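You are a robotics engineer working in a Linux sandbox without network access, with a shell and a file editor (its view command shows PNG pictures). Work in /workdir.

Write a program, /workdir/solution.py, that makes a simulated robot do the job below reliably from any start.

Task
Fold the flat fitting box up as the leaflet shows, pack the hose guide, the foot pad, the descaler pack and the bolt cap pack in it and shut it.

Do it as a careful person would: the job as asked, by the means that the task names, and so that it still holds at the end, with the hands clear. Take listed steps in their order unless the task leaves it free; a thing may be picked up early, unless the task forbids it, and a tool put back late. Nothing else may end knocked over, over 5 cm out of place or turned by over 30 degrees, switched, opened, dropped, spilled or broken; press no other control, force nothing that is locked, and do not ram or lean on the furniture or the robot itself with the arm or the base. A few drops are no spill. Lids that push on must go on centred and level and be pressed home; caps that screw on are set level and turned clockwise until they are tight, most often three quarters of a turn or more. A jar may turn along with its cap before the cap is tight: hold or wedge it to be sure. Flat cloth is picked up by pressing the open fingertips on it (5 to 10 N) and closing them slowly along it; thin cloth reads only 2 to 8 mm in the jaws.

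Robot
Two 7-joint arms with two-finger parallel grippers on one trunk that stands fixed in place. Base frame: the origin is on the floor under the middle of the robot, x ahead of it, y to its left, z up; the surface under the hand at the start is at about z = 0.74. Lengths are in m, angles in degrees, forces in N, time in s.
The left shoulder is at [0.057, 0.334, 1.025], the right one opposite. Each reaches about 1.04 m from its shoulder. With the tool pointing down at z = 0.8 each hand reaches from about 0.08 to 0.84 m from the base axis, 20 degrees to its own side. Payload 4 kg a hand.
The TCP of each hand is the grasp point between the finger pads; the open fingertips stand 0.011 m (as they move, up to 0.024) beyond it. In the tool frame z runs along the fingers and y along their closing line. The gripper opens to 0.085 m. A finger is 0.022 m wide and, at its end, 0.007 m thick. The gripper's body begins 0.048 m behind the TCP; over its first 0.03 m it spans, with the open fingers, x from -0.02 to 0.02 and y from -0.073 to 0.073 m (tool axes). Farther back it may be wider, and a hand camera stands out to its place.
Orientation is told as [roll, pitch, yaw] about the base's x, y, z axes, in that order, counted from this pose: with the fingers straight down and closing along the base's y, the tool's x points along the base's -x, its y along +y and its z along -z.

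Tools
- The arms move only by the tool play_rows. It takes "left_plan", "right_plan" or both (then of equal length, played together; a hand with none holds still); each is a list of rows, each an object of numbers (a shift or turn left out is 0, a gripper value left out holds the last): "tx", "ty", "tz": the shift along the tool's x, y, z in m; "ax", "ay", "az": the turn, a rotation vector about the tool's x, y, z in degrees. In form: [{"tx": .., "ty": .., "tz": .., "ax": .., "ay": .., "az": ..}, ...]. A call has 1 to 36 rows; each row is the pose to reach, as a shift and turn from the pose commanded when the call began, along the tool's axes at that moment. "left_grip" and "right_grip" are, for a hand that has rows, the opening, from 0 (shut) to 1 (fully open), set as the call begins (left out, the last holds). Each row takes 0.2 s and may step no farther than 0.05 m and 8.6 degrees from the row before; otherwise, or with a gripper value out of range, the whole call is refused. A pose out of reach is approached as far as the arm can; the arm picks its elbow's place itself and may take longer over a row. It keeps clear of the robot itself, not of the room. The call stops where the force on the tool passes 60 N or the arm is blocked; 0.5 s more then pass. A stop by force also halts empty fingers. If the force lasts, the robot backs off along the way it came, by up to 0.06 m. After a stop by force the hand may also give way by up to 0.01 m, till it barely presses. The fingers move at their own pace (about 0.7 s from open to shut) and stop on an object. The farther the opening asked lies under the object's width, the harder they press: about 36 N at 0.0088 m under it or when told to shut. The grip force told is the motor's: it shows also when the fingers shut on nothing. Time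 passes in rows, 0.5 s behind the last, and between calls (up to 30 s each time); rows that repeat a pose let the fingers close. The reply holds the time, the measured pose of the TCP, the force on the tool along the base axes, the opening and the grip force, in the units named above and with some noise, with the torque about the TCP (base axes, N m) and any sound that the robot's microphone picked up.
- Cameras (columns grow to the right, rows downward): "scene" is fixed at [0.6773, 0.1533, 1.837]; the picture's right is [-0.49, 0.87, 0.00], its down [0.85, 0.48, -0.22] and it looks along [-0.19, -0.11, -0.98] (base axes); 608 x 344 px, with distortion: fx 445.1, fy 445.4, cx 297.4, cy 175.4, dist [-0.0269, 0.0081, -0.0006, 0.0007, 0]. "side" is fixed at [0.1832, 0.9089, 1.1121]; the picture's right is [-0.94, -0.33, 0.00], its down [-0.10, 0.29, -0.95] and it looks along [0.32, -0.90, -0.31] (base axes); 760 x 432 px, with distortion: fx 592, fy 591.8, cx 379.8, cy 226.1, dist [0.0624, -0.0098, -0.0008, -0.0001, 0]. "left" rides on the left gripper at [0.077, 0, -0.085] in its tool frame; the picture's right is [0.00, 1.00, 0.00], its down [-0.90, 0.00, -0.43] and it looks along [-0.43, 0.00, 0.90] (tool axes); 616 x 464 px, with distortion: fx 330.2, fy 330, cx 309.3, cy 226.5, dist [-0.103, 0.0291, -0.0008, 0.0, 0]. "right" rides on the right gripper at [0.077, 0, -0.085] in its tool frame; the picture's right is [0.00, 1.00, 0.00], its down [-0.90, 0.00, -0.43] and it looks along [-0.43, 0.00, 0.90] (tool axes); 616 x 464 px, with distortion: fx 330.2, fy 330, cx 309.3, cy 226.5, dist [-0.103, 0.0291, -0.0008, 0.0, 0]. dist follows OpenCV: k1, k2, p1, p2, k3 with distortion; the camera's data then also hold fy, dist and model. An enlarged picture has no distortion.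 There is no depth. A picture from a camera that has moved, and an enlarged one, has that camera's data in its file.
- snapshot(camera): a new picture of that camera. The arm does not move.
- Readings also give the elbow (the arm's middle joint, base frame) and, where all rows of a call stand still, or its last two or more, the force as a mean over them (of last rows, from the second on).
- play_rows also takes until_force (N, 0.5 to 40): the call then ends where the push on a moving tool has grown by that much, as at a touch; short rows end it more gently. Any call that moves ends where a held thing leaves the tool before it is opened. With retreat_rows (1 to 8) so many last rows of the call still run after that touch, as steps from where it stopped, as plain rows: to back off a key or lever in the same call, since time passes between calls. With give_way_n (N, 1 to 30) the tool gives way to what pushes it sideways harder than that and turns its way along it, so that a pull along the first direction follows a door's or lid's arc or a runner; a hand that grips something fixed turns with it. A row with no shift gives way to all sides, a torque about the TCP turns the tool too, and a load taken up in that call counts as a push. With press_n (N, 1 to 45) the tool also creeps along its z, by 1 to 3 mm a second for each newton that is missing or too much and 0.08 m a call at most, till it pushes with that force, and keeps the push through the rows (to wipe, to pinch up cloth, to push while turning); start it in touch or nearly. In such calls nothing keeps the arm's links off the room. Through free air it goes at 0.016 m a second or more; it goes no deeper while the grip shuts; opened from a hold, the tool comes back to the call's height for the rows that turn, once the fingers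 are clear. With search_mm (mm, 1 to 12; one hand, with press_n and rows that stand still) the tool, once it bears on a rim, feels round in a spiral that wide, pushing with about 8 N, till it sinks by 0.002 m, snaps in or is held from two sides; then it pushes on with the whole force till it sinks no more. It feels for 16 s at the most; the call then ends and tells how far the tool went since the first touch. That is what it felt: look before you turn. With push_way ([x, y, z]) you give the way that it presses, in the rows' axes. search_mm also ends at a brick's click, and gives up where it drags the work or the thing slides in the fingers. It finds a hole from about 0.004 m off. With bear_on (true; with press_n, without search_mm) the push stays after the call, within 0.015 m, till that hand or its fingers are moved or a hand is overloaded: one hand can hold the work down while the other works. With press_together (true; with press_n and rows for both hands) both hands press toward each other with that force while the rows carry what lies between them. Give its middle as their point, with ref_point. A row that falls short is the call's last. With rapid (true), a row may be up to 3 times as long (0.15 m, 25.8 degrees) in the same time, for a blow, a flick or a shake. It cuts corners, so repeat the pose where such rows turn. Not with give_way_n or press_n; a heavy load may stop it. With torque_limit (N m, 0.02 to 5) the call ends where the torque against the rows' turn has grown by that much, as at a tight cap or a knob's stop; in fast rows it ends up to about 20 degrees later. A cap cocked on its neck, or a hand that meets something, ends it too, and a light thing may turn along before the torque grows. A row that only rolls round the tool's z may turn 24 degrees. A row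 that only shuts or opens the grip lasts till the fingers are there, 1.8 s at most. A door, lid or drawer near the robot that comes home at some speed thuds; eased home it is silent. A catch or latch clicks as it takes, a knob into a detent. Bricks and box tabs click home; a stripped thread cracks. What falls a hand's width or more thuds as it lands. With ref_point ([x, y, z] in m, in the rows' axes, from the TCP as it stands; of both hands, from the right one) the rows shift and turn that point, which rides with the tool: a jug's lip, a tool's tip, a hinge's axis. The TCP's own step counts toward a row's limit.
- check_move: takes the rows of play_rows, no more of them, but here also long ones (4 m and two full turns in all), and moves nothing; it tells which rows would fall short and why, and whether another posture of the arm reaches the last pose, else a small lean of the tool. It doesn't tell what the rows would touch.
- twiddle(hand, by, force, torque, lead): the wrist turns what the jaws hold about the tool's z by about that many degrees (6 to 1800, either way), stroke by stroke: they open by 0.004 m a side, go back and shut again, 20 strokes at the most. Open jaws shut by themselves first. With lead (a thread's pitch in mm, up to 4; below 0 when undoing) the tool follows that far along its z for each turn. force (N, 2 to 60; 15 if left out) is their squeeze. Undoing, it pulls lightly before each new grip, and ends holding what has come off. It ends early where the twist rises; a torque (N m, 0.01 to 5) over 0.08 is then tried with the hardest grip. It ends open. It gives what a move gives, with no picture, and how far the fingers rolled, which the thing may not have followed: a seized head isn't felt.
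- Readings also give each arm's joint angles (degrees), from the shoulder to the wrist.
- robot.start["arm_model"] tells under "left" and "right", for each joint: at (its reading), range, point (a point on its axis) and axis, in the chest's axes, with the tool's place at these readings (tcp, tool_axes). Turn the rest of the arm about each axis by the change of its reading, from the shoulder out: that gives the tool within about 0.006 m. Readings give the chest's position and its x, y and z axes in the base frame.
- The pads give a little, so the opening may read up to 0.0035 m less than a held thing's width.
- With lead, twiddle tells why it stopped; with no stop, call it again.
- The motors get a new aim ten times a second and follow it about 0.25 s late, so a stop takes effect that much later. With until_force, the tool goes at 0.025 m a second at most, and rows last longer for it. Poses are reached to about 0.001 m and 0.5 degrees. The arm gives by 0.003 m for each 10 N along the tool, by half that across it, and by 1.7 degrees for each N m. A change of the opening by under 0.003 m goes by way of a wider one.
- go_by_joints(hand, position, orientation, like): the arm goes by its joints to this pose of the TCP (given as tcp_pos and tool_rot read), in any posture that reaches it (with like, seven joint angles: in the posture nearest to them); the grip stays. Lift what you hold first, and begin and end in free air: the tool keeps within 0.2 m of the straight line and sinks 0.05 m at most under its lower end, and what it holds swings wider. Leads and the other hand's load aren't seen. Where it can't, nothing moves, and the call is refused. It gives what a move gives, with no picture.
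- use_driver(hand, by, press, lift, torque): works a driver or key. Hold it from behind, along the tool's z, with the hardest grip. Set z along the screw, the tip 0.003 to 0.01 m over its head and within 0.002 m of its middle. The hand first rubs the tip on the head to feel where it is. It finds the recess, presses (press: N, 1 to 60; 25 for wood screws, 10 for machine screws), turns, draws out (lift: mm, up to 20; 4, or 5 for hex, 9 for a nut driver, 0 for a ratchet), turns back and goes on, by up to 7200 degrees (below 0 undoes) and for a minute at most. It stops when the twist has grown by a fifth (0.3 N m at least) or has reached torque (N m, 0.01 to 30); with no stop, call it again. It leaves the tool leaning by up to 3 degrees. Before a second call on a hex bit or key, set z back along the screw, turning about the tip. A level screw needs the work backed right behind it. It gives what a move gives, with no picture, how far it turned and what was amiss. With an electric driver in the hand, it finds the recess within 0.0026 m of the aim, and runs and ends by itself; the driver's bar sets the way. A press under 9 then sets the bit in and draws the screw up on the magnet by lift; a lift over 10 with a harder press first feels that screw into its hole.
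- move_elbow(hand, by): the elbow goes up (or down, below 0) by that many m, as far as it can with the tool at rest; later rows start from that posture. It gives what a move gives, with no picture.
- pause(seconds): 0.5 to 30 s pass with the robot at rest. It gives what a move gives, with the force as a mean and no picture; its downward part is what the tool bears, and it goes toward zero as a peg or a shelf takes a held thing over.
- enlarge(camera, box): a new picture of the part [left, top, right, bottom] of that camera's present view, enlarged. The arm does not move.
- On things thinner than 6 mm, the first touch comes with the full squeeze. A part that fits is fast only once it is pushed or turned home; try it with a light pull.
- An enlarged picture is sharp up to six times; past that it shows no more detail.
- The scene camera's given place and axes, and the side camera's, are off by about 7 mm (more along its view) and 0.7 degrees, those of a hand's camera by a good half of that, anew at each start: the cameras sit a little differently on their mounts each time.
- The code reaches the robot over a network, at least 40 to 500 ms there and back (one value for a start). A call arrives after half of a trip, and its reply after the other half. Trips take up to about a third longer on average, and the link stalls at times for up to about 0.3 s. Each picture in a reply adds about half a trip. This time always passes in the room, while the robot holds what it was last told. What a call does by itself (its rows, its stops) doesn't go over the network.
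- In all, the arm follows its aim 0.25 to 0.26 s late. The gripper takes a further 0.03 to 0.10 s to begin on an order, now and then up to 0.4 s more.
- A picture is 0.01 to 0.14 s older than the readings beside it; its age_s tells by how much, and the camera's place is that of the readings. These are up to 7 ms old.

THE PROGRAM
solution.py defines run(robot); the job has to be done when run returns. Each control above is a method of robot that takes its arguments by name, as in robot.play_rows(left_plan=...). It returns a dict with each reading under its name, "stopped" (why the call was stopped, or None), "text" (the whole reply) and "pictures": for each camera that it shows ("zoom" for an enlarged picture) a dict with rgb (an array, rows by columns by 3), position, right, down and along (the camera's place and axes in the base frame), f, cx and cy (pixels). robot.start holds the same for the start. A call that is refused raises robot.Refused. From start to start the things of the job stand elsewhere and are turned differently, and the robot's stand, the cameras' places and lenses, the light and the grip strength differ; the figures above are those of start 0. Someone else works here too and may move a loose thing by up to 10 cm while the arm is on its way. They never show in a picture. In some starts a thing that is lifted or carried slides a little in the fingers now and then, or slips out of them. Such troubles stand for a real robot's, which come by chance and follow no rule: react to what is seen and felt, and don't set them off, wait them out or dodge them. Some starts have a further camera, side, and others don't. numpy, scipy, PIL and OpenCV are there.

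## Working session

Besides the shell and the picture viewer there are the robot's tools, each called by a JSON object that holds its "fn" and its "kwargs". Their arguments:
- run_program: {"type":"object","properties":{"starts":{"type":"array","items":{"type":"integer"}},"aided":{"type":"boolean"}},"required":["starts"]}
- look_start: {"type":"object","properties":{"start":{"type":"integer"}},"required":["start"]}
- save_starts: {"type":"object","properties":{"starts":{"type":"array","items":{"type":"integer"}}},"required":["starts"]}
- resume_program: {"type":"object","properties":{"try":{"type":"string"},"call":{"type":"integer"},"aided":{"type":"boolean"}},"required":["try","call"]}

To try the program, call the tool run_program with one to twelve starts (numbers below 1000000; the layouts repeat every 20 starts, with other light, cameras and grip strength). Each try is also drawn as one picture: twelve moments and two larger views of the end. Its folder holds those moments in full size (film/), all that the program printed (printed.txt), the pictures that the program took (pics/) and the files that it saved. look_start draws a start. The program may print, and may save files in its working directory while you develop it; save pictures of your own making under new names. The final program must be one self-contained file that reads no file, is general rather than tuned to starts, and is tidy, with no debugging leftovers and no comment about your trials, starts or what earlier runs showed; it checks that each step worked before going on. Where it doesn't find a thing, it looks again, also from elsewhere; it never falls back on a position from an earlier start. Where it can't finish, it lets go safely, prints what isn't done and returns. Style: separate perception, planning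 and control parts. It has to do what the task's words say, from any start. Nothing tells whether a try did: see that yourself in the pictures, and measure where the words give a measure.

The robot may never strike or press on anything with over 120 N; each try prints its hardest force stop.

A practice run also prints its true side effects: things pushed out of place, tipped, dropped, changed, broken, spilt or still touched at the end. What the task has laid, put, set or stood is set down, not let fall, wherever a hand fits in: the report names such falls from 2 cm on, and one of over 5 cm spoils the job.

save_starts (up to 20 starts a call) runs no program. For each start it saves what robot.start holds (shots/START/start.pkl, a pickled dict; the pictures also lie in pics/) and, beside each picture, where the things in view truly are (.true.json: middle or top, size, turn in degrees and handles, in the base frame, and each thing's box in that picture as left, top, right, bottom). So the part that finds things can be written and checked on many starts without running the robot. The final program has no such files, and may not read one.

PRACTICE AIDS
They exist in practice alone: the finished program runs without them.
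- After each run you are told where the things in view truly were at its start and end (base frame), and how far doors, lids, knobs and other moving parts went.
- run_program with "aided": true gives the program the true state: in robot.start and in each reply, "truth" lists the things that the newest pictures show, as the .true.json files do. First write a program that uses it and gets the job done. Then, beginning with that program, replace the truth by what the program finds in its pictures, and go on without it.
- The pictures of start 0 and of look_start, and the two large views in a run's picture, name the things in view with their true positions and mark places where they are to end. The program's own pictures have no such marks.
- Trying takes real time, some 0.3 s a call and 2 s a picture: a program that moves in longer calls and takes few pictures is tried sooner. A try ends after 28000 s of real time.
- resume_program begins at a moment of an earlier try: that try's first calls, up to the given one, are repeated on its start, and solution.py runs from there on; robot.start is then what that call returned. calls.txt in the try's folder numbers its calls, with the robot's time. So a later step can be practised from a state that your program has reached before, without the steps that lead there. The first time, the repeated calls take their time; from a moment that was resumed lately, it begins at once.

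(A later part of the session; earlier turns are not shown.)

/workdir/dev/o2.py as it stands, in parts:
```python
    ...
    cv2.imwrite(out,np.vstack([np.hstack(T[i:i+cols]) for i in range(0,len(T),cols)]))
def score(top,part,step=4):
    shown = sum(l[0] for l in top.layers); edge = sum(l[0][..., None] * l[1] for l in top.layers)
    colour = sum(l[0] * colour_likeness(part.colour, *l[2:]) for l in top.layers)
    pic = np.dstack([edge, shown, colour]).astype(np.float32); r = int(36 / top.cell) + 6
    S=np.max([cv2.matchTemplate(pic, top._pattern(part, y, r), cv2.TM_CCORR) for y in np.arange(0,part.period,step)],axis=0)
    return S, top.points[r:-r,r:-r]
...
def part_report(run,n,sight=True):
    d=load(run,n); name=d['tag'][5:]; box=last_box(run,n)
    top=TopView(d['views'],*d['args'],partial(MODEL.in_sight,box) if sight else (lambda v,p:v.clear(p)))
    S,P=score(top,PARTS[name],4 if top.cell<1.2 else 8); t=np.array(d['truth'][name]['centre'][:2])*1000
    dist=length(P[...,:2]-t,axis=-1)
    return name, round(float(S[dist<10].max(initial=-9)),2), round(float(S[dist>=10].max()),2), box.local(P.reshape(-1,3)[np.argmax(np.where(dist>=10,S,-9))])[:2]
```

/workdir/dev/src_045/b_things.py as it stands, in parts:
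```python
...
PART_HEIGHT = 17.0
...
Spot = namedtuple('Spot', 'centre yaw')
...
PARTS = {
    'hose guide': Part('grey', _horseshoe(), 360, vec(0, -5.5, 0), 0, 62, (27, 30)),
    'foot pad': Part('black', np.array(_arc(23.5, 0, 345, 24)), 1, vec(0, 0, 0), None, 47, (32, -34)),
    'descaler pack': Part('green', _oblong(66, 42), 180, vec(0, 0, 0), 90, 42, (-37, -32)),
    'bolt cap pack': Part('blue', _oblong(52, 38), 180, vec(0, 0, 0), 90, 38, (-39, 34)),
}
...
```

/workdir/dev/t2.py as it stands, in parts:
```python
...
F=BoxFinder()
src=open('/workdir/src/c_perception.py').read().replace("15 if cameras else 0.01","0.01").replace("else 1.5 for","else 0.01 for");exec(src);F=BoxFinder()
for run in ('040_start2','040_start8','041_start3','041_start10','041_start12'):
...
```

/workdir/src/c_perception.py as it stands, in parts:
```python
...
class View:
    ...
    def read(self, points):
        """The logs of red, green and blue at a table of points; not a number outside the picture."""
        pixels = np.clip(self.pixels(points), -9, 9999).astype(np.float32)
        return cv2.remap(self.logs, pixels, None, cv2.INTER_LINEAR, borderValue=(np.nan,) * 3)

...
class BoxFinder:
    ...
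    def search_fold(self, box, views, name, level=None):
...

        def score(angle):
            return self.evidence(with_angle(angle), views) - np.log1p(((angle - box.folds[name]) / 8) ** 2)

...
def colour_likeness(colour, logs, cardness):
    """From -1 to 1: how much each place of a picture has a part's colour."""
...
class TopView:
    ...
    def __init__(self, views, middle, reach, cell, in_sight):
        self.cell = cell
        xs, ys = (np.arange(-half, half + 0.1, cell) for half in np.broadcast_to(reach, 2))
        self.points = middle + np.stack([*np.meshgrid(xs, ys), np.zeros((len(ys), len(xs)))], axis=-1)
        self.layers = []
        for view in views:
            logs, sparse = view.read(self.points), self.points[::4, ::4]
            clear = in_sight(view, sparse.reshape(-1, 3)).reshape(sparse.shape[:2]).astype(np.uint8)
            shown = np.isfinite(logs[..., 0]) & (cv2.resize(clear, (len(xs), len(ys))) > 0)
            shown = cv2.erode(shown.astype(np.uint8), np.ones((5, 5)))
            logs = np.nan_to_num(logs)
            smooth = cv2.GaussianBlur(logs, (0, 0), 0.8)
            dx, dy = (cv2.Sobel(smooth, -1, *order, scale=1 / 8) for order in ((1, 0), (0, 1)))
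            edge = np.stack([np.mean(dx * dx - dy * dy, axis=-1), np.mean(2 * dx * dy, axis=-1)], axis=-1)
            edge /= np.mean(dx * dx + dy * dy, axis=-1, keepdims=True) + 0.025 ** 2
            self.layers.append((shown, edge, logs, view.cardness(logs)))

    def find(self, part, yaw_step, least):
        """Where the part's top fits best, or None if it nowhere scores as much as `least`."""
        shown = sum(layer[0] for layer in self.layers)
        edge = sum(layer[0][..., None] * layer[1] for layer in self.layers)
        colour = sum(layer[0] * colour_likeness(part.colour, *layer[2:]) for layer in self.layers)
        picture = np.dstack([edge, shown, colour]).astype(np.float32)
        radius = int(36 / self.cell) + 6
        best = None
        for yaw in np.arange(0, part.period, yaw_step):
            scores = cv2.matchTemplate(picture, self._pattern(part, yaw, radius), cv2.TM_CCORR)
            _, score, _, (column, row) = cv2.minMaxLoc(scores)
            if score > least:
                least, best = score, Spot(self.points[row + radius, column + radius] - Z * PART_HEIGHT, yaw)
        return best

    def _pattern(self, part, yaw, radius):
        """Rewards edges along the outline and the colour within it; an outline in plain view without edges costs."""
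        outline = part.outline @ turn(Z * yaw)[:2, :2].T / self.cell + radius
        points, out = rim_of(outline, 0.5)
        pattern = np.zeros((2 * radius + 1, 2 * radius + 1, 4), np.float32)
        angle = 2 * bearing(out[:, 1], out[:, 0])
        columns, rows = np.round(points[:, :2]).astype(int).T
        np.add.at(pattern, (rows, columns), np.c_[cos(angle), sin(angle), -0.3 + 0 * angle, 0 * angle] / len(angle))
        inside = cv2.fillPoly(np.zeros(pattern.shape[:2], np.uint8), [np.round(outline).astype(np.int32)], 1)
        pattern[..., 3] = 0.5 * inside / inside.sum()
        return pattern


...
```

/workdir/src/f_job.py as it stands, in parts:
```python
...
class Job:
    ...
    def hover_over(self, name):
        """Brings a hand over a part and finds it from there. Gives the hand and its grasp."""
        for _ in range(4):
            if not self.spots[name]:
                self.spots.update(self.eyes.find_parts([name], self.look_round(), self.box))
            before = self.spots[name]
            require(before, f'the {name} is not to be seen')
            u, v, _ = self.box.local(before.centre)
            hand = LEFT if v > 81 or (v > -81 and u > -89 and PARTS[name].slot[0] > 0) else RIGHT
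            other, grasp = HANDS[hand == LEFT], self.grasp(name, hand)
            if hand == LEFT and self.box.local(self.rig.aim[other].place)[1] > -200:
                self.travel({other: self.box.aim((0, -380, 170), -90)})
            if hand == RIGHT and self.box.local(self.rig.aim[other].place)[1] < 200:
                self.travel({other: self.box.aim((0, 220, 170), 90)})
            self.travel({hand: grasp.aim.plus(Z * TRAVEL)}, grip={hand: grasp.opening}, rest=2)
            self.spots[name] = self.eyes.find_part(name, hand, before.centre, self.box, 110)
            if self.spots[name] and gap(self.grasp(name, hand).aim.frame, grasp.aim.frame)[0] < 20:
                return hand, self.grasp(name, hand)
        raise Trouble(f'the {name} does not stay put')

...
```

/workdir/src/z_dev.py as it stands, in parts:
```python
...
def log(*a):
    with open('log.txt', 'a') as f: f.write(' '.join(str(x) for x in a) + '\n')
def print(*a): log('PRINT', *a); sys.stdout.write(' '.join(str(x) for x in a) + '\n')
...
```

View /workdir/dev/m.png

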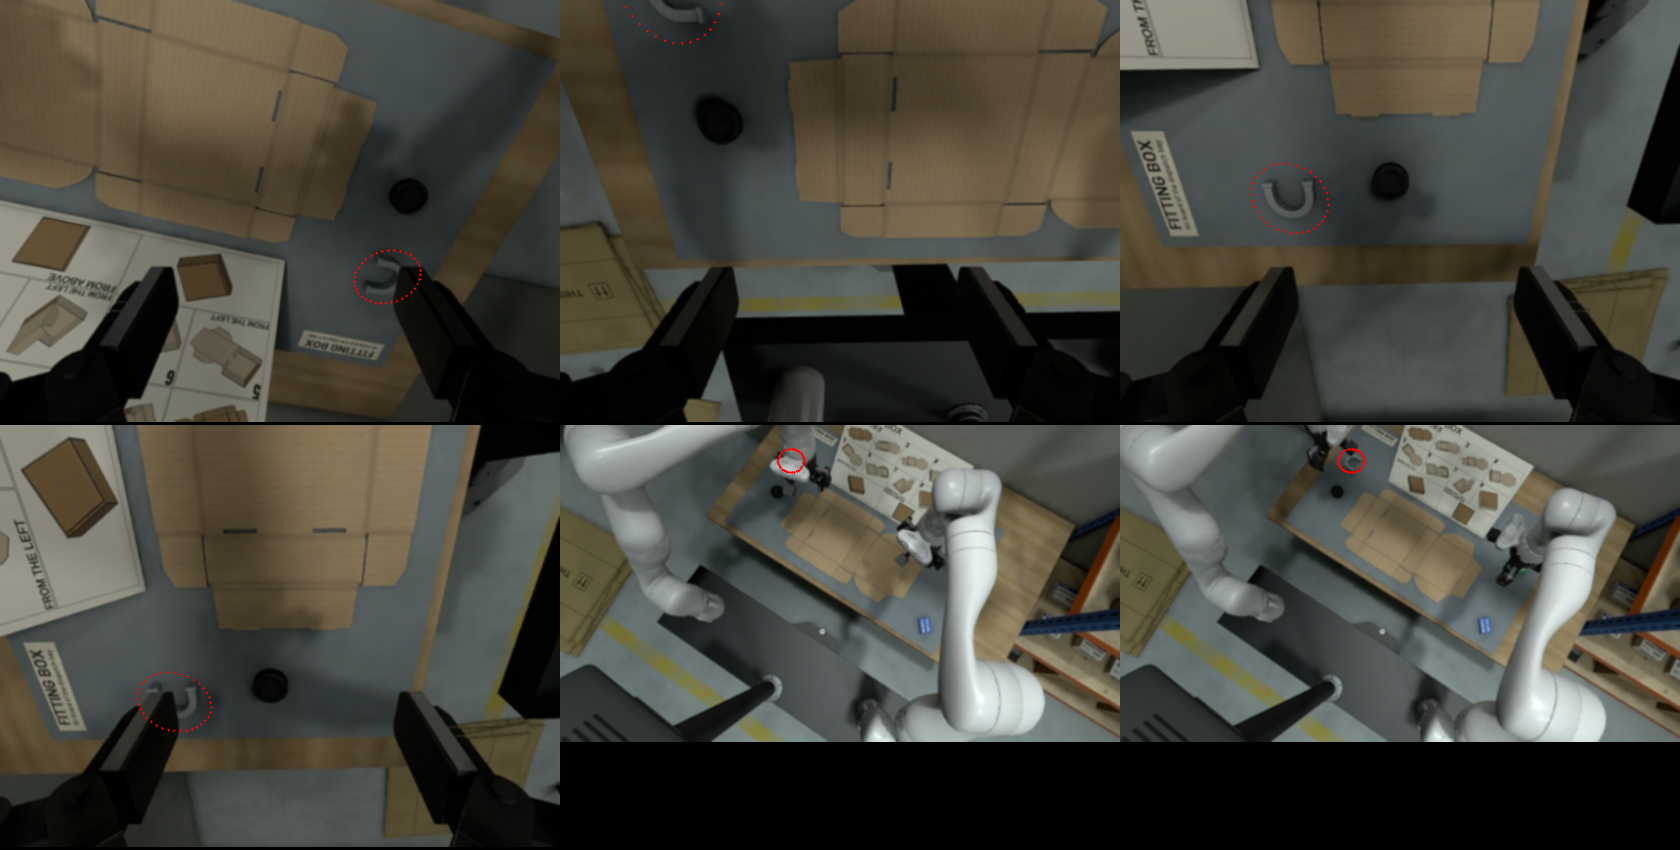

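```bash
cd /workdir; python3 - <<'E'
p='src/c_perception.py'; s=open(p).read()
a=s.index("    def find(self, part, yaw_step, least):"); b=s.index("    def _pattern(self")
s=s[:a]+'''    def find(self, part, yaw_step, least):
        """Where the part's top fits best, or None if it nowhere scores as much as `least`.

        The foot pad's round rim fits other outlines in part, so places where the pad fits better are ruled out.
        """
        pad, around = PARTS['foot pad'], np.ones((int(40 / self.cell),) * 2)
        bar = -np.inf if part is pad else cv2.dilate(next(self._scores(pad, [0])), around)
        best, yaws = None, np.arange(0, part.period, yaw_step)
        for yaw, scores in zip(yaws, self._scores(part, yaws)):
            _, score, _, (column, row) = cv2.minMaxLoc(scores * (scores > bar))
            if score > least:
                least, best = score, Spot(self.points[row + self.radius, column + self.radius] - Z * PART_HEIGHT, yaw)
        return best

    def _scores(self, part, yaws):
        shown = sum(layer[0] for layer in self.layers)
        edge = sum(layer[0][..., None] * layer[1] for layer in self.layers)
        colour = sum(layer[0] * colour_likeness(part.colour, *layer[2:]) for layer in self.layers)
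        picture = np.dstack([edge, shown, colour]).astype(np.float32)
        return (cv2.matchTemplate(picture, self._pattern(part, yaw), cv2.TM_CCORR) for yaw in yaws)

'''+s[b:]
s=s.replace("def _pattern(self, part, yaw, radius):","def _pattern(self, part, yaw):")
s=s.replace("/ self.cell + radius\n","/ self.cell + self.radius\n").replace("np.zeros((2 * radius + 1, 2 * radius + 1, 4), np.float32)","np.zeros((2 * self.radius + 1, 2 * self.radius + 1, 4), np.float32)")
s=s.replace("        self.cell = cell\n","        self.cell, self.radius = cell, int(36 / cell) + 6\n")
open(p,'w').write(s)
p='src/f_job.py'; s=open(p).read()
s=s.replace('''        for _ in range(4):
            if not self.spots[name]:
''','''        if self.retries > 1:
            self.spots[name] = None
        for _ in range(4):
            if not self.spots[name]:
''')
open(p,'w').write(s)
p='dev/o2.py'; s=open(p).read()
a=s.index("def score("); b=s.index("MODEL=")
s=s[:a]+'''def score(top,part,step=4):
    S=np.max(list(top._scores(part,np.arange(0,part.period,step))),axis=0); r=top.radius; pad=PARTS['foot pad']
    if part is not pad: S=S*(S>cv2.dilate(next(top._scores(pad,[0])),np.ones((int(40/top.cell),)*2)))
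    return S, top.points[r:-r,r:-r]
'''+s[b:]
s=s.replace("dist>=10","dist>=25")
open(p,'w').write(s)
E
cat > dev/t9.py <<'E'
exec(open('/workdir/dev/o2.py').read())
for r in sorted(glob.glob('/workdir/runs/04[259]*')):
    L=[l.split() for l in open(r+'/log.txt') if l.startswith('  PART')]; r=r.split('/')[-1]; o=r[-3:]
    for l in L:
        x=part_report(r,int(l[1])); o+=f' {x[0][0]}{l[1]}:{x[1]:.1f}/{x[2]:.1f}'
    print(o,flush=True)
E
time python3 dev/t9.py
```

```text
t10 h2:2.3/0.1 f3:8.2/1.6 d4:4.3/0.0 b5:2.6/0.0 h33:1.2/0.0 h35:0.6/-0.0 h36:1.1/0.0 h38:0.8/-0.0 f39:2.0/0.5 f41:1.6/0.5 d42:1.3/-0.0 d44:1.2/0.1 b45:1.5/-0.0 b47:1.4/0.2
t38 h2:3.4/0.3 f3:7.9/1.9 d4:3.4/0.0 b5:3.0/0.0
102 h2:2.0/0.2 f3:4.1/0.0 d4:2.5/0.0 b5:0.8/0.0 h33:0.8/-0.0 h35:-0.0/-0.0 f36:1.8/0.3 f38:1.4/0.5 d39:1.4/-0.0 d41:0.9/-0.0 b42:1.0/-0.0 b44:-0.0/-0.0
105 h2:4.0/0.3 f3:7.0/2.6 d4:3.8/0.0 b5:3.1/0.0 h36:1.0/-0.0 h38:0.6/-0.0 f39:1.8/0.7 f41:1.4/0.5 d42:1.3/-0.0 d44:-9.0/0.2 d45:0.8/-0.0 d46:1.1/-0.0 d48:1.3/-0.0 b49:1.3/-0.0 b51:1.3/0.2
108 h2:3.0/0.0 f3:5.6/1.4 d4:3.1/0.0 b5:3.7/0.0 h39:1.0/-0.0 h41:-0.0/-0.0 f42:1.6/0.1 f44:1.1/0.4 d45:0.9/0.0 d47:0.8/0.0 d49:1.3/0.2 b50:0.8/0.0 b52:-9.0/0.0 b54:0.7/0.3 b56:1.0/0.4
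119 h2:2.9/0.4 f3:4.0/2.2 d4:4.4/0.2 b5:1.2/0.2
100 h2:2.5/0.1 f3:5.7/-0.2 d4:4.4/0.4 b5:1.7/-0.0 h34:0.8/-0.0 h36:0.7/-0.0 f37:1.9/0.0 f39:1.3/0.5 d40:0.9/0.0 d42:1.0/-0.0 b43:0.8/0.0 b45:0.9/0.0 b46:0.8/0.1 b48:1.1/0.0
101 h2:3.6/0.2 f3:1.8/1.6 d4:2.2/0.0 b5:3.8/0.5 h34:0.7/0.0 h36:-0.0/-0.0 f37:1.3/0.2 f39:1.4/0.2 f40:1.0/0.3 f42:1.1/0.7 d43:1.0/-0.0 d45:0.8/-0.0 b46:1.5/0.0 b48:0.8/0.2
103 h2:1.0/0.1 f3:7.8/0.6 d4:2.0/0.0 b5:1.9/0.2 h34:-9.0/-0.0 h36:-9.0/-0.0 h38:-9.0/-0.0 h40:-9.0/-0.0 h42:-9.0/-0.0
104 h2:1.8/0.3 f3:4.0/0.8 d4:4.8/0.0 b5:3.8/0.0 h34:0.9/0.0 h36:0.8/-0.0 f37:1.6/0.2 f39:1.8/0.1 d40:1.6/0.0 d42:1.2/-0.0 b43:1.3/0.0 b45:0.7/0.1
106 h2:3.5/0.1 f3:5.9/2.0 d4:2.4/-0.0 b5:1.6/-0.0 h34:0.5/-0.0 h36:0.6/-0.0 f37:0.9/0.4 f39:1.1/0.2 d40:1.1/-0.0 d42:0.8/-0.0 b43:1.0/-0.0 b45:0.8/0.2
107 h2:3.4/0.1 f3:8.2/2.1 d4:4.5/0.1 b5:3.1/0.0 h34:0.7/-0.0 h36:0.8/-0.0 f37:1.9/0.3 f39:1.8/0.8 d40:1.8/0.0 d42:1.4/-0.0 b43:1.1/-0.0 b45:1.1/0.1
real	5m36.863s
user	5m59.814s
sys	0m15.546s
```

```bash
cd /workdir; ls; wc -l src/*; cat src/c_perception.py
```

```text
__pycache__
dev
geo.py
last.sh
lay.py
lg.sh
lg2.sh
lg3.sh
lk.py
mk.sh
mka.sh
mkf.sh
mont.py
ortho_items.py
pics
runs
shots
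sm.sh
solution.py
src
start0
  126 src/a_geometry.py
  115 src/b_things.py
   45 src/c_aided.py
  396 src/c_perception.py
  288 src/d_planning.py
  155 src/e_control.py
  441 src/f_job.py
  106 src/z_dev.py
 1672 total

# ======================================================================== perception

SCENE = 'scene'
TYPICAL_TINT = 0.37     # log of red over blue on the card; the board is bluer by TINT_SPAN
TINT_SPAN = 0.5


def limbs_of(tool, opening, elbow, shoulder):
    """Balls, as rows of a middle and a radius, that cover one arm."""
    end, half = tip(opening)[2], opening / 2
    hand = [(0, 0, -65, 38), (0, 0, -105, 45), (0, 0, -140, 48), (77, 0, -85, 34), (55, 0, -165, 52)]
    for side in (1, -1):
        hand += [(0, side * y, z, radius) for y, z, radius in (
            (half + 4, end - 7, 15), (half + 5, end - 22, 16), (half + 7, end - 37, 18), (half + 18, end - 52, 22),
            (half / 2 + 38, -48, 25), (48, -72, 26))]
    hand = np.array(hand, float)
    joints = [carry(tool, -Z * 170), carry(tool, -Z * WRIST_TO_TCP), elbow, shoulder]
    arm = np.vstack([np.linspace(a, b, 11) for a, b in zip(joints, joints[1:])])
    return np.vstack([np.c_[carry(tool, hand[:, :3]), hand[:, 3]], np.c_[arm, np.full(len(arm), 60.0)]])


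class Camera:
    """What has been learnt about a camera: the error of its mount (a shift and a turn), and its colour cast."""

    def __init__(self, shift_doubt, turn_doubt):
        self.doubt = np.r_[shift_doubt * vec(1, 1, 1.8), turn_doubt * vec(1, 1, 1)]
        self.error, self.tint = np.zeros(6), TYPICAL_TINT


class View:
    """A picture without distortion, with the limbs that may hide things in it."""

    def __init__(self, camera, picture, place, limbs):
        self.camera, self.limbs = camera, limbs
        self.given = frame(np.c_[picture['right'], picture['down'], picture['along']], place)
        self.focus, self.middle = vec(picture['f'], picture.get('fy', picture['f'])), vec(picture['cx'], picture['cy'])
        lens = np.vstack([np.c_[np.diag(self.focus), self.middle], Z])
        rgb = cv2.undistort(picture['rgb'], lens, np.array(picture.get('dist', np.zeros(5)), float))
        self.logs = np.log(cv2.GaussianBlur(rgb.astype(np.float32), (0, 0), 0.7) + 6)

    @property
    def pose(self):
        return self.given @ frame(turn(self.camera.error[3:]), self.camera.error[:3])

    def pixels(self, points):
        local = carry(np.linalg.inv(self.pose), points)
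        return local[..., :2] / np.maximum(local[..., 2:], 1e-3) * self.focus + self.middle

    def read(self, points):
        """The logs of red, green and blue at a table of points; not a number outside the picture."""
        pixels = np.clip(self.pixels(points), -9, 9999).astype(np.float32)
        return cv2.remap(self.logs, pixels, None, cv2.INTER_LINEAR, borderValue=(np.nan,) * 3)

    def cardness(self, logs):
        """From 0 for the board's colour to 1 for the card's."""
        return np.clip(1 + (logs[..., 0] - logs[..., 2] - self.camera.tint) / TINT_SPAN, 0, 1)

    def clear(self, points):
        """Which of these points no arm hides."""
        eye = self.pose[:3, 3]
        balls = self.limbs[length(self.limbs[:, :3] - eye, axis=1) > self.limbs[:, 3] + 3]
        distance = length(points - eye, axis=1, keepdims=True)
        along = (points - eye) / distance @ (balls[:, :3] - eye).T
        miss = np.sum((balls[:, :3] - eye) ** 2, axis=1) - along ** 2
        return ~np.any((miss < balls[:, 3] ** 2) & (along > 0) & (along < distance + balls[:, 3]), axis=1)


# ------------------------------------------------------------------------ the box

Edges = namedtuple('Edges', 'index place along out free')


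class BoxModel:
    """The edges of all panels, and which of them bound the box as a camera sees it."""
    CORNER = vec(-150, -340)

    def __init__(self):
        rims = [rim_of(panel.outline, 7) for panel in PANELS.values()]
        point, out = (np.vstack(column) for column in zip(*rims))
        self.panel = np.tile(np.concatenate([np.full(len(rim[0]), k) for k, rim in enumerate(rims)]), 2)
        self.point, self.out = np.vstack([point, point + Z * CARD]), np.vstack([out, out])
        self.face = np.repeat([-Z, Z], len(point), axis=0)
        self.masks = np.zeros((len(PANELS), 540, 300), np.uint8)
        for mask, panel in zip(self.masks, PANELS.values()):
            cv2.fillPoly(mask, [np.round(panel.outline - self.CORNER).astype(np.int32)], 1)

    def places(self, frames, index):
        frames = frames[self.panel[index]]
        return np.einsum('nij,nj->ni', frames[:, :3, :3], self.point[index]) + frames[:, :3, 3]

    def first_hit(self, frames, eye, points):
        """For the rays through some points: the panel met first, or -1, and how far behind the point."""
        rays = points - eye
        first, share = np.full(len(points), -1), np.full(len(points), np.inf)
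        for k, (panel_frame, mask) in enumerate(zip(frames, self.masks)):
            origin, ways = (eye - panel_frame[:3, 3]) @ panel_frame[:3, :3], rays @ panel_frame[:3, :3]
            for face in (0, CARD):
                at = (face - origin[2]) / np.where(np.abs(ways[:, 2]) < 1e-6, 1e-6, ways[:, 2])
                cell = np.clip(origin[:2] + at[:, None] * ways[:, :2] - self.CORNER + 0.5, 0, (299, 539)).astype(int)
                nearer = (mask[cell[:, 1], cell[:, 0]] > 0) & (at > 0) & (at < share)
                first[nearer], share[nearer] = k, at[nearer]
        return first, (share - 1) * length(rays, axis=1)

    def in_sight(self, box, view, points):
        """Which of these points neither the box nor an arm hides."""
        return view.clear(points) & (self.first_hit(box.frames(), view.pose[:3, 3], points)[1] > 0)

    def edges(self, box, view):
        """The contours that show in a view; `free` ones have the board behind them, the others card."""
        frames, eye = box.frames(), view.pose[:3, 3]
        place = self.places(frames, slice(None))
        out, face = (np.einsum('nij,nj->ni', frames[self.panel, :3, :3], way) for way in (self.out, self.face))
        index = np.flatnonzero((np.sum(out * (eye - place), axis=1) * np.sum(face * (eye - place), axis=1) < 0)
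                               & np.isfinite(view.read(place[None])[0, :, 0]))
        place, out, face = place[index], out[index], face[index]
        along = np.cross(face, out)
        across = np.cross(along, place - eye)
        across *= np.sign(np.sum(across * (out + face), axis=1, keepdims=True)) / length(across, axis=1, keepdims=True)
        behind, depth = self.first_hit(frames, eye, np.vstack([place + 1.5 * across, place + 5 * across]))
        (behind, farther), depth = behind.reshape(2, -1), depth[:len(index)]
        free = (behind < 0) & (farther < 0)
        on_card = (behind >= 0) & (farther >= 0) & (depth > 7)
        keep = (free | on_card) & view.clear(place) & view.clear(place + 4 * across)
        return Edges(index[keep], place[keep], along[keep], across[keep], free[keep])


def edge_search(view, edges, reach):
    """How far outside each expected edge the picture shows one, and how clearly."""
    if not len(edges.index):
        return np.zeros(0), np.zeros(0)
    offsets = np.arange(-reach, reach + 0.01, 0.5)
    half = np.maximum(1.0, 1.4 * length(edges.place - view.pose[:3, 3], axis=1) / view.focus[0])[:, None]
    inner, outer = (view.read(edges.place[:, None] + (offsets + side * half)[..., None] * edges.out[:, None])
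                    for side in (-1, 1))
    card_in, card_out = view.cardness(inner), view.cardness(outer)
    shade = np.tanh(np.abs(inner - outer)[..., 1] / 0.4) * np.minimum(card_in, card_out)
    clarity = np.nan_to_num(np.where(edges.free[:, None], np.tanh(1.5 * (card_in - card_out)), shade))
    best = np.argmax(clarity * (1 - 0.3 * (offsets / reach) ** 2), axis=1)
    return offsets[best], clarity[np.arange(len(best)), best]


class BoxFinder:
    """Fits the box's place and folds to the edges in some views."""
    FAINT = 0.35

    def __init__(self):
        self.model = BoxModel()

    def evidence(self, box, views):
        """Positive where the pictures show the edges that this box would have, negative where they don't."""
        total = 0.0
        for view in views:
            edges = self.model.edges(box, view)
            clarity = edge_search(view, edges, 2.0)[1]
            total += np.sum(np.where(edges.free, clarity - self.FAINT, 0.5 * (clarity - self.FAINT)))
        return total

    def agreement(self, box, views):
        """The share of the box's outline against the board that the pictures bear out."""
        found = []
        for view in views:
            edges = self.model.edges(box, view)
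            found += list(edge_search(view, edges, 2.5)[1][edges.free] > self.FAINT)
        return np.sum(found) / max(len(found), 40)

    def search_place(self, box, views, reach, spacing, turns):
        """The best of a grid of places round the given one, by the colours on both sides of the outline."""
        steps = np.arange(-reach, reach + 1, spacing)
        shifts = np.array([(x, y, 0) for x in steps for y in steps], float)
        scores = np.zeros((len(turns), len(shifts)))
        for view in views:
            edges = self.model.edges(box, view)
            place, out = edges.place[edges.free][::2], edges.out[edges.free][::2]
            for score, angle in zip(scores, turns if len(place) else ()):
                spin = turn_about(box.centre, Z * angle)
                inner, outer = (view.cardness(view.read(carry(spin, place + side * spacing * out) + shifts[:, None]))
                                for side in (-0.8, 0.8))
                score += np.nansum(inner - outer, axis=1)
        angle, shift = np.unravel_index(np.argmax(scores), scores.shape)
        return Box(box.centre + shifts[shift], box.yaw + turns[angle], box.folds)

    def search_fold(self, box, views, name, level=None):
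        """The best angle for one panel, with a slight liking for the one expected. The panel `level` keeps its slope."""
        def with_angle(angle):
            return box.folded({name: angle, **({level: box.folds[level] + box.folds[name] - angle} if level else {})})

        def score(angle):
            return self.evidence(with_angle(angle), views) - np.log1p(((angle - box.folds[name]) / 8) ** 2)

        step = {'back': 1.0, 'lid': 1.25, 'front': 2.0}.get(name, 3.5)
        return with_angle(max(np.arange(-70 if 'ear' in name else 0, 118, step), key=score))

    def follow(self, box, views, loose):
        """The box near where it is expected, with its loose panels searched for in turn."""
        box = self.refine(box, views, reaches=(8, 4))
        for name in loose:
            box = self.search_fold(box, views, name)
        if 'front' in loose and 'inner' in loose:
            box = self.search_fold(self.search_fold(box, views, 'front', level='inner'), views, 'inner')
        return self.refine(box, views, loose, reaches=(6, 3, 2))

    def refine(self, box, views, loose=(), cameras=(), height_doubt=0.01, reaches=(8, 5, 3, 2)):
        """Least squares on the edges found. With cameras, also fits the errors of their mounts.

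        Panels that aren't loose may give a little in the fit, but keep their angles.
        """
        names = list(PANELS)[1:]
        expected = np.r_[box.centre, box.yaw, [box.folds[name] for name in names], np.zeros(6 * len(cameras))]
        doubt = np.concatenate([(15, 15, height_doubt, 4), [10 if name in loose else 1.5 for name in names],
                                *(camera.doubt for camera in cameras)])
        state = np.r_[expected[:4 + len(names)], np.ravel([camera.error for camera in cameras])]

        def adopt(values):
            for camera, error in zip(cameras, values[4 + len(names):].reshape(-1, 6)):
                camera.error = error
            return Box(values[:3], values[3], {**box.folds, **dict(zip(names, values[4:]))})

        for reach in reaches:
            sightings = [self._sightings(adopt(state), view, reach) for view in views]
            trust = np.concatenate([sighting[2] for sighting in sightings])

            def misses(values):
                frames = adopt(values).frames()
                return np.concatenate([np.sum(carry(np.linalg.inv(view.pose), self.model.places(frames, index))
                                              * normal, axis=1) for view, (index, normal, _) in zip(views, sightings)])

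            miss = misses(state)
            slope = np.array([misses(state + 0.01 * unit) - miss for unit in np.eye(len(state))]).T / 0.01
            change = np.zeros(len(state))
            for scale in reach * vec(1, 0.6, 0.4, 0.4):
                weight = trust / (1 + ((miss + slope @ change) / scale) ** 2) ** 2
                change = np.linalg.solve(slope.T * weight @ slope + np.diag(doubt ** -2),
                                         (expected - state) / doubt ** 2 - slope.T @ (weight * miss))
            state = state + change
        fitted = adopt(state)
        return Box(fitted.centre, fitted.yaw, {**box.folds, **{name: fitted.folds[name] for name in loose}})

    def _sightings(self, box, view, reach):
        """The edges found, each with the plane through it and the camera, and its weight."""
        edges = self.model.edges(box, view)
        offset, clarity = edge_search(view, edges, reach)
        pose = view.pose
        rays = edges.place + offset[:, None] * edges.out - pose[:3, 3]
        normal = np.cross(edges.along, rays) @ pose[:3, :3]
        blur = 1.5 + 1.5 * length(rays, axis=1) / view.focus[0]
        trust = (clarity > self.FAINT) * clarity * np.where(edges.free, 1, 0.25) / blur ** 2
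        return edges.index, normal / length(normal, axis=1, keepdims=True), trust


# ------------------------------------------------------------------------ the parts

def colour_likeness(colour, logs, cardness):
    """From -1 to 1: how much each place of a picture has a part's colour."""
    red, green, blue = np.moveaxis(logs, -1, 0)
    greenness = np.clip((green - np.maximum(red, blue) - 0.1) / 0.25, 0, 1)
    blueness = np.clip((blue - red - 0.4) / 0.4, 0, 1)
    darkness = np.clip((np.log(60) - logs.max(axis=-1)) / 0.35, 0, 1)
    glare = np.clip((green - np.log(190)) / 0.15, 0, 1)
    return {'green': np.maximum(2 * greenness - 1, glare - 1), 'blue': np.maximum(2 * blueness - 1, glare - 1),
            'black': 2 * darkness - 1,
            'grey': -np.maximum.reduce([greenness, blueness, darkness / 4, glare, 2 * cardness - 1])}[colour]


class TopView:
    """What some views show of a level plane: the directions of its edges, and its colours."""

    def __init__(self, views, middle, reach, cell, in_sight):
        self.cell, self.radius = cell, int(36 / cell) + 6
        xs, ys = (np.arange(-half, half + 0.1, cell) for half in np.broadcast_to(reach, 2))
        self.points = middle + np.stack([*np.meshgrid(xs, ys), np.zeros((len(ys), len(xs)))], axis=-1)
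        self.layers = []
        for view in views:
            logs, sparse = view.read(self.points), self.points[::4, ::4]
            clear = in_sight(view, sparse.reshape(-1, 3)).reshape(sparse.shape[:2]).astype(np.uint8)
            shown = np.isfinite(logs[..., 0]) & (cv2.resize(clear, (len(xs), len(ys))) > 0)
            shown = cv2.erode(shown.astype(np.uint8), np.ones((5, 5)))
            logs = np.nan_to_num(logs)
            smooth = cv2.GaussianBlur(logs, (0, 0), 0.8)
            dx, dy = (cv2.Sobel(smooth, -1, *order, scale=1 / 8) for order in ((1, 0), (0, 1)))
            edge = np.stack([np.mean(dx * dx - dy * dy, axis=-1), np.mean(2 * dx * dy, axis=-1)], axis=-1)
            edge /= np.mean(dx * dx + dy * dy, axis=-1, keepdims=True) + 0.025 ** 2
            self.layers.append((shown, edge, logs, view.cardness(logs)))

    def find(self, part, yaw_step, least):
        """Where the part's top fits best, or None if it nowhere scores as much as `least`.

        The foot pad's round rim fits other outlines in part, so places where the pad fits better are ruled out.
        """
        pad, around = PARTS['foot pad'], np.ones((int(40 / self.cell),) * 2)
        bar = -np.inf if part is pad else cv2.dilate(next(self._scores(pad, [0])), around)
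        best, yaws = None, np.arange(0, part.period, yaw_step)
        for yaw, scores in zip(yaws, self._scores(part, yaws)):
            _, score, _, (column, row) = cv2.minMaxLoc(scores * (scores > bar))
            if score > least:
                least, best = score, Spot(self.points[row + self.radius, column + self.radius] - Z * PART_HEIGHT, yaw)
        return best

    def _scores(self, part, yaws):
        shown = sum(layer[0] for layer in self.layers)
        edge = sum(layer[0][..., None] * layer[1] for layer in self.layers)
        colour = sum(layer[0] * colour_likeness(part.colour, *layer[2:]) for layer in self.layers)
        picture = np.dstack([edge, shown, colour]).astype(np.float32)
        return (cv2.matchTemplate(picture, self._pattern(part, yaw), cv2.TM_CCORR) for yaw in yaws)

    def _pattern(self, part, yaw):
        """Rewards edges along the outline and the colour within it; an outline in plain view without edges costs."""
        outline = part.outline @ turn(Z * yaw)[:2, :2].T / self.cell + self.radius
        points, out = rim_of(outline, 0.5)
        pattern = np.zeros((2 * self.radius + 1, 2 * self.radius + 1, 4), np.float32)
        angle = 2 * bearing(out[:, 1], out[:, 0])
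        columns, rows = np.round(points[:, :2]).astype(int).T
        np.add.at(pattern, (rows, columns), np.c_[cos(angle), sin(angle), -0.3 + 0 * angle, 0 * angle] / len(angle))
        inside = cv2.fillPoly(np.zeros(pattern.shape[:2], np.uint8), [np.round(outline).astype(np.int32)], 1)
        pattern[..., 3] = 0.5 * inside / inside.sum()
        return pattern


# ------------------------------------------------------------------------ the cameras together

class Eyes:
    """Takes pictures, and finds the box and the parts in them."""
    SURE, LOST = 0.8, 0.5

    def __init__(self, robot, arms):
        self.robot, self.arms, self.finder = robot, arms, BoxFinder()
        self.cameras = {LEFT: Camera(3, 0.4), RIGHT: Camera(3, 0.4), SCENE: Camera(6, 0.7)}
        pictures = robot.start['pictures']
        self.mount = {hand: carry(np.linalg.inv(arms.tool[hand]), 1000 * np.array(pictures[hand]['position']))
                      for hand in HANDS}
        self.first_views = [self._view(name, pictures[name]) for name in (SCENE, *HANDS)]

    def _view(self, name, picture):
        arms = self.arms
        place = 1000 * np.array(picture['position']) if name == SCENE else carry(arms.tool[name], self.mount[name])
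        limbs = [limbs_of(arms.tool[hand], arms.opening[hand], arms.elbow[hand], arms.shoulder[hand]) for hand in HANDS]
        return View(self.cameras[name], picture, place, np.vstack(limbs))

    def snapshots(self, *names):
        return [self._view(name, self.robot.snapshot(camera=name)['pictures'][name]) for name in names]

    def close_up(self, points):
        """The scene camera's view, enlarged round some points."""
        whole = self.first_views[0]
        pixels, size = whole.pixels(points), vec(*whole.logs.shape[1::-1])
        corners = np.r_[np.clip(pixels.min(axis=0) - 15, 0, size - 60), np.clip(pixels.max(axis=0) + 15, 60, size)]
        picture = self.robot.enlarge(camera=SCENE, box=[int(value) for value in corners])['pictures']['zoom']
        return [self._view(SCENE, picture)]

    def views_of(self, box):
        return self.snapshots(*HANDS) + self.close_up(box.rim())

    def find_blank(self, views):
        """The flat blank, anywhere in front of the robot, or None."""
        box = self.finder.search_place(Box((520, 50, 745), 0), views, 280, 14, np.arange(-40, 41, 5))
        box = self.finder.refine(box, views, cameras=self.cameras.values(), height_doubt=10, reaches=(16, 12, 8, 5, 3))
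        return box if self.finder.agreement(box, views) > self.LOST else None

    def calibrate(self, box, views, height_doubt):
        """Fits the cameras' mounts and colour casts on the flat blank, which all views must show in one place."""
        box = self.finder.refine(box, views, cameras=self.cameras.values(), height_doubt=height_doubt,
                                 reaches=(14, 10, 6, 4, 3, 2, 2))
        if min(self.finder.agreement(box, views[k:k + 3]) for k in range(0, len(views), 3)) < self.SURE:
            raise Trouble('the pictures of the blank disagree')
        card = box.world([(u, v, CARD) for u in range(-70, 71, 20) for v in range(-270, 181, 20)])
        for camera in self.cameras.values():
            logs = np.vstack([view.read(card[None])[0][view.clear(card)] for view in views if view.camera is camera])
            if np.isfinite(logs).any():
                camera.tint = np.nanmedian(logs[:, 0] - logs[:, 2])
        return box

    def track(self, box, views, loose):
        """The box as the views show it; where they don't bear it out, it is searched for farther afield."""
        finder = self.finder
        found = finder.follow(box, views, loose)
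        if finder.agreement(found, views) < self.SURE:
            views = views + self.snapshots(SCENE)
            moved = finder.search_place(found, views, 140, 10, np.arange(-40, 41, 5))
            moved = finder.follow(finder.refine(moved, views, reaches=(14, 10)), views, loose)
            found = max(found, moved, key=lambda option: finder.evidence(option, views))
        if finder.agreement(found, views) < self.LOST:
            raise Trouble('the box does not look as it should')
        return found

    def find_parts(self, names, views, box):
        """Roughly where these parts lie anywhere round the box; None for those not seen."""
        top = TopView(views, box.world((20, -60, PART_HEIGHT)), (320, 620), 1.5,
                      partial(self.finder.model.in_sight, box))
        return {name: top.find(PARTS[name], 8, 0.3) for name in names}

    def find_part(self, name, hand, near, box, reach):
        """Where a part lies, as seen from a hand that hovers near it, or None."""
        near = box.world((*box.local(near)[:2], CARD if box.surrounds(near) else 0))
        views = self.snapshots(hand) + self.close_up(near + reach * np.array([X, Y, -X, -Y]))
        top = TopView(views, near + Z * PART_HEIGHT, reach + 42, 1.0, partial(self.finder.model.in_sight, box))
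        return top.find(PARTS[name], 4, 0.2)
```

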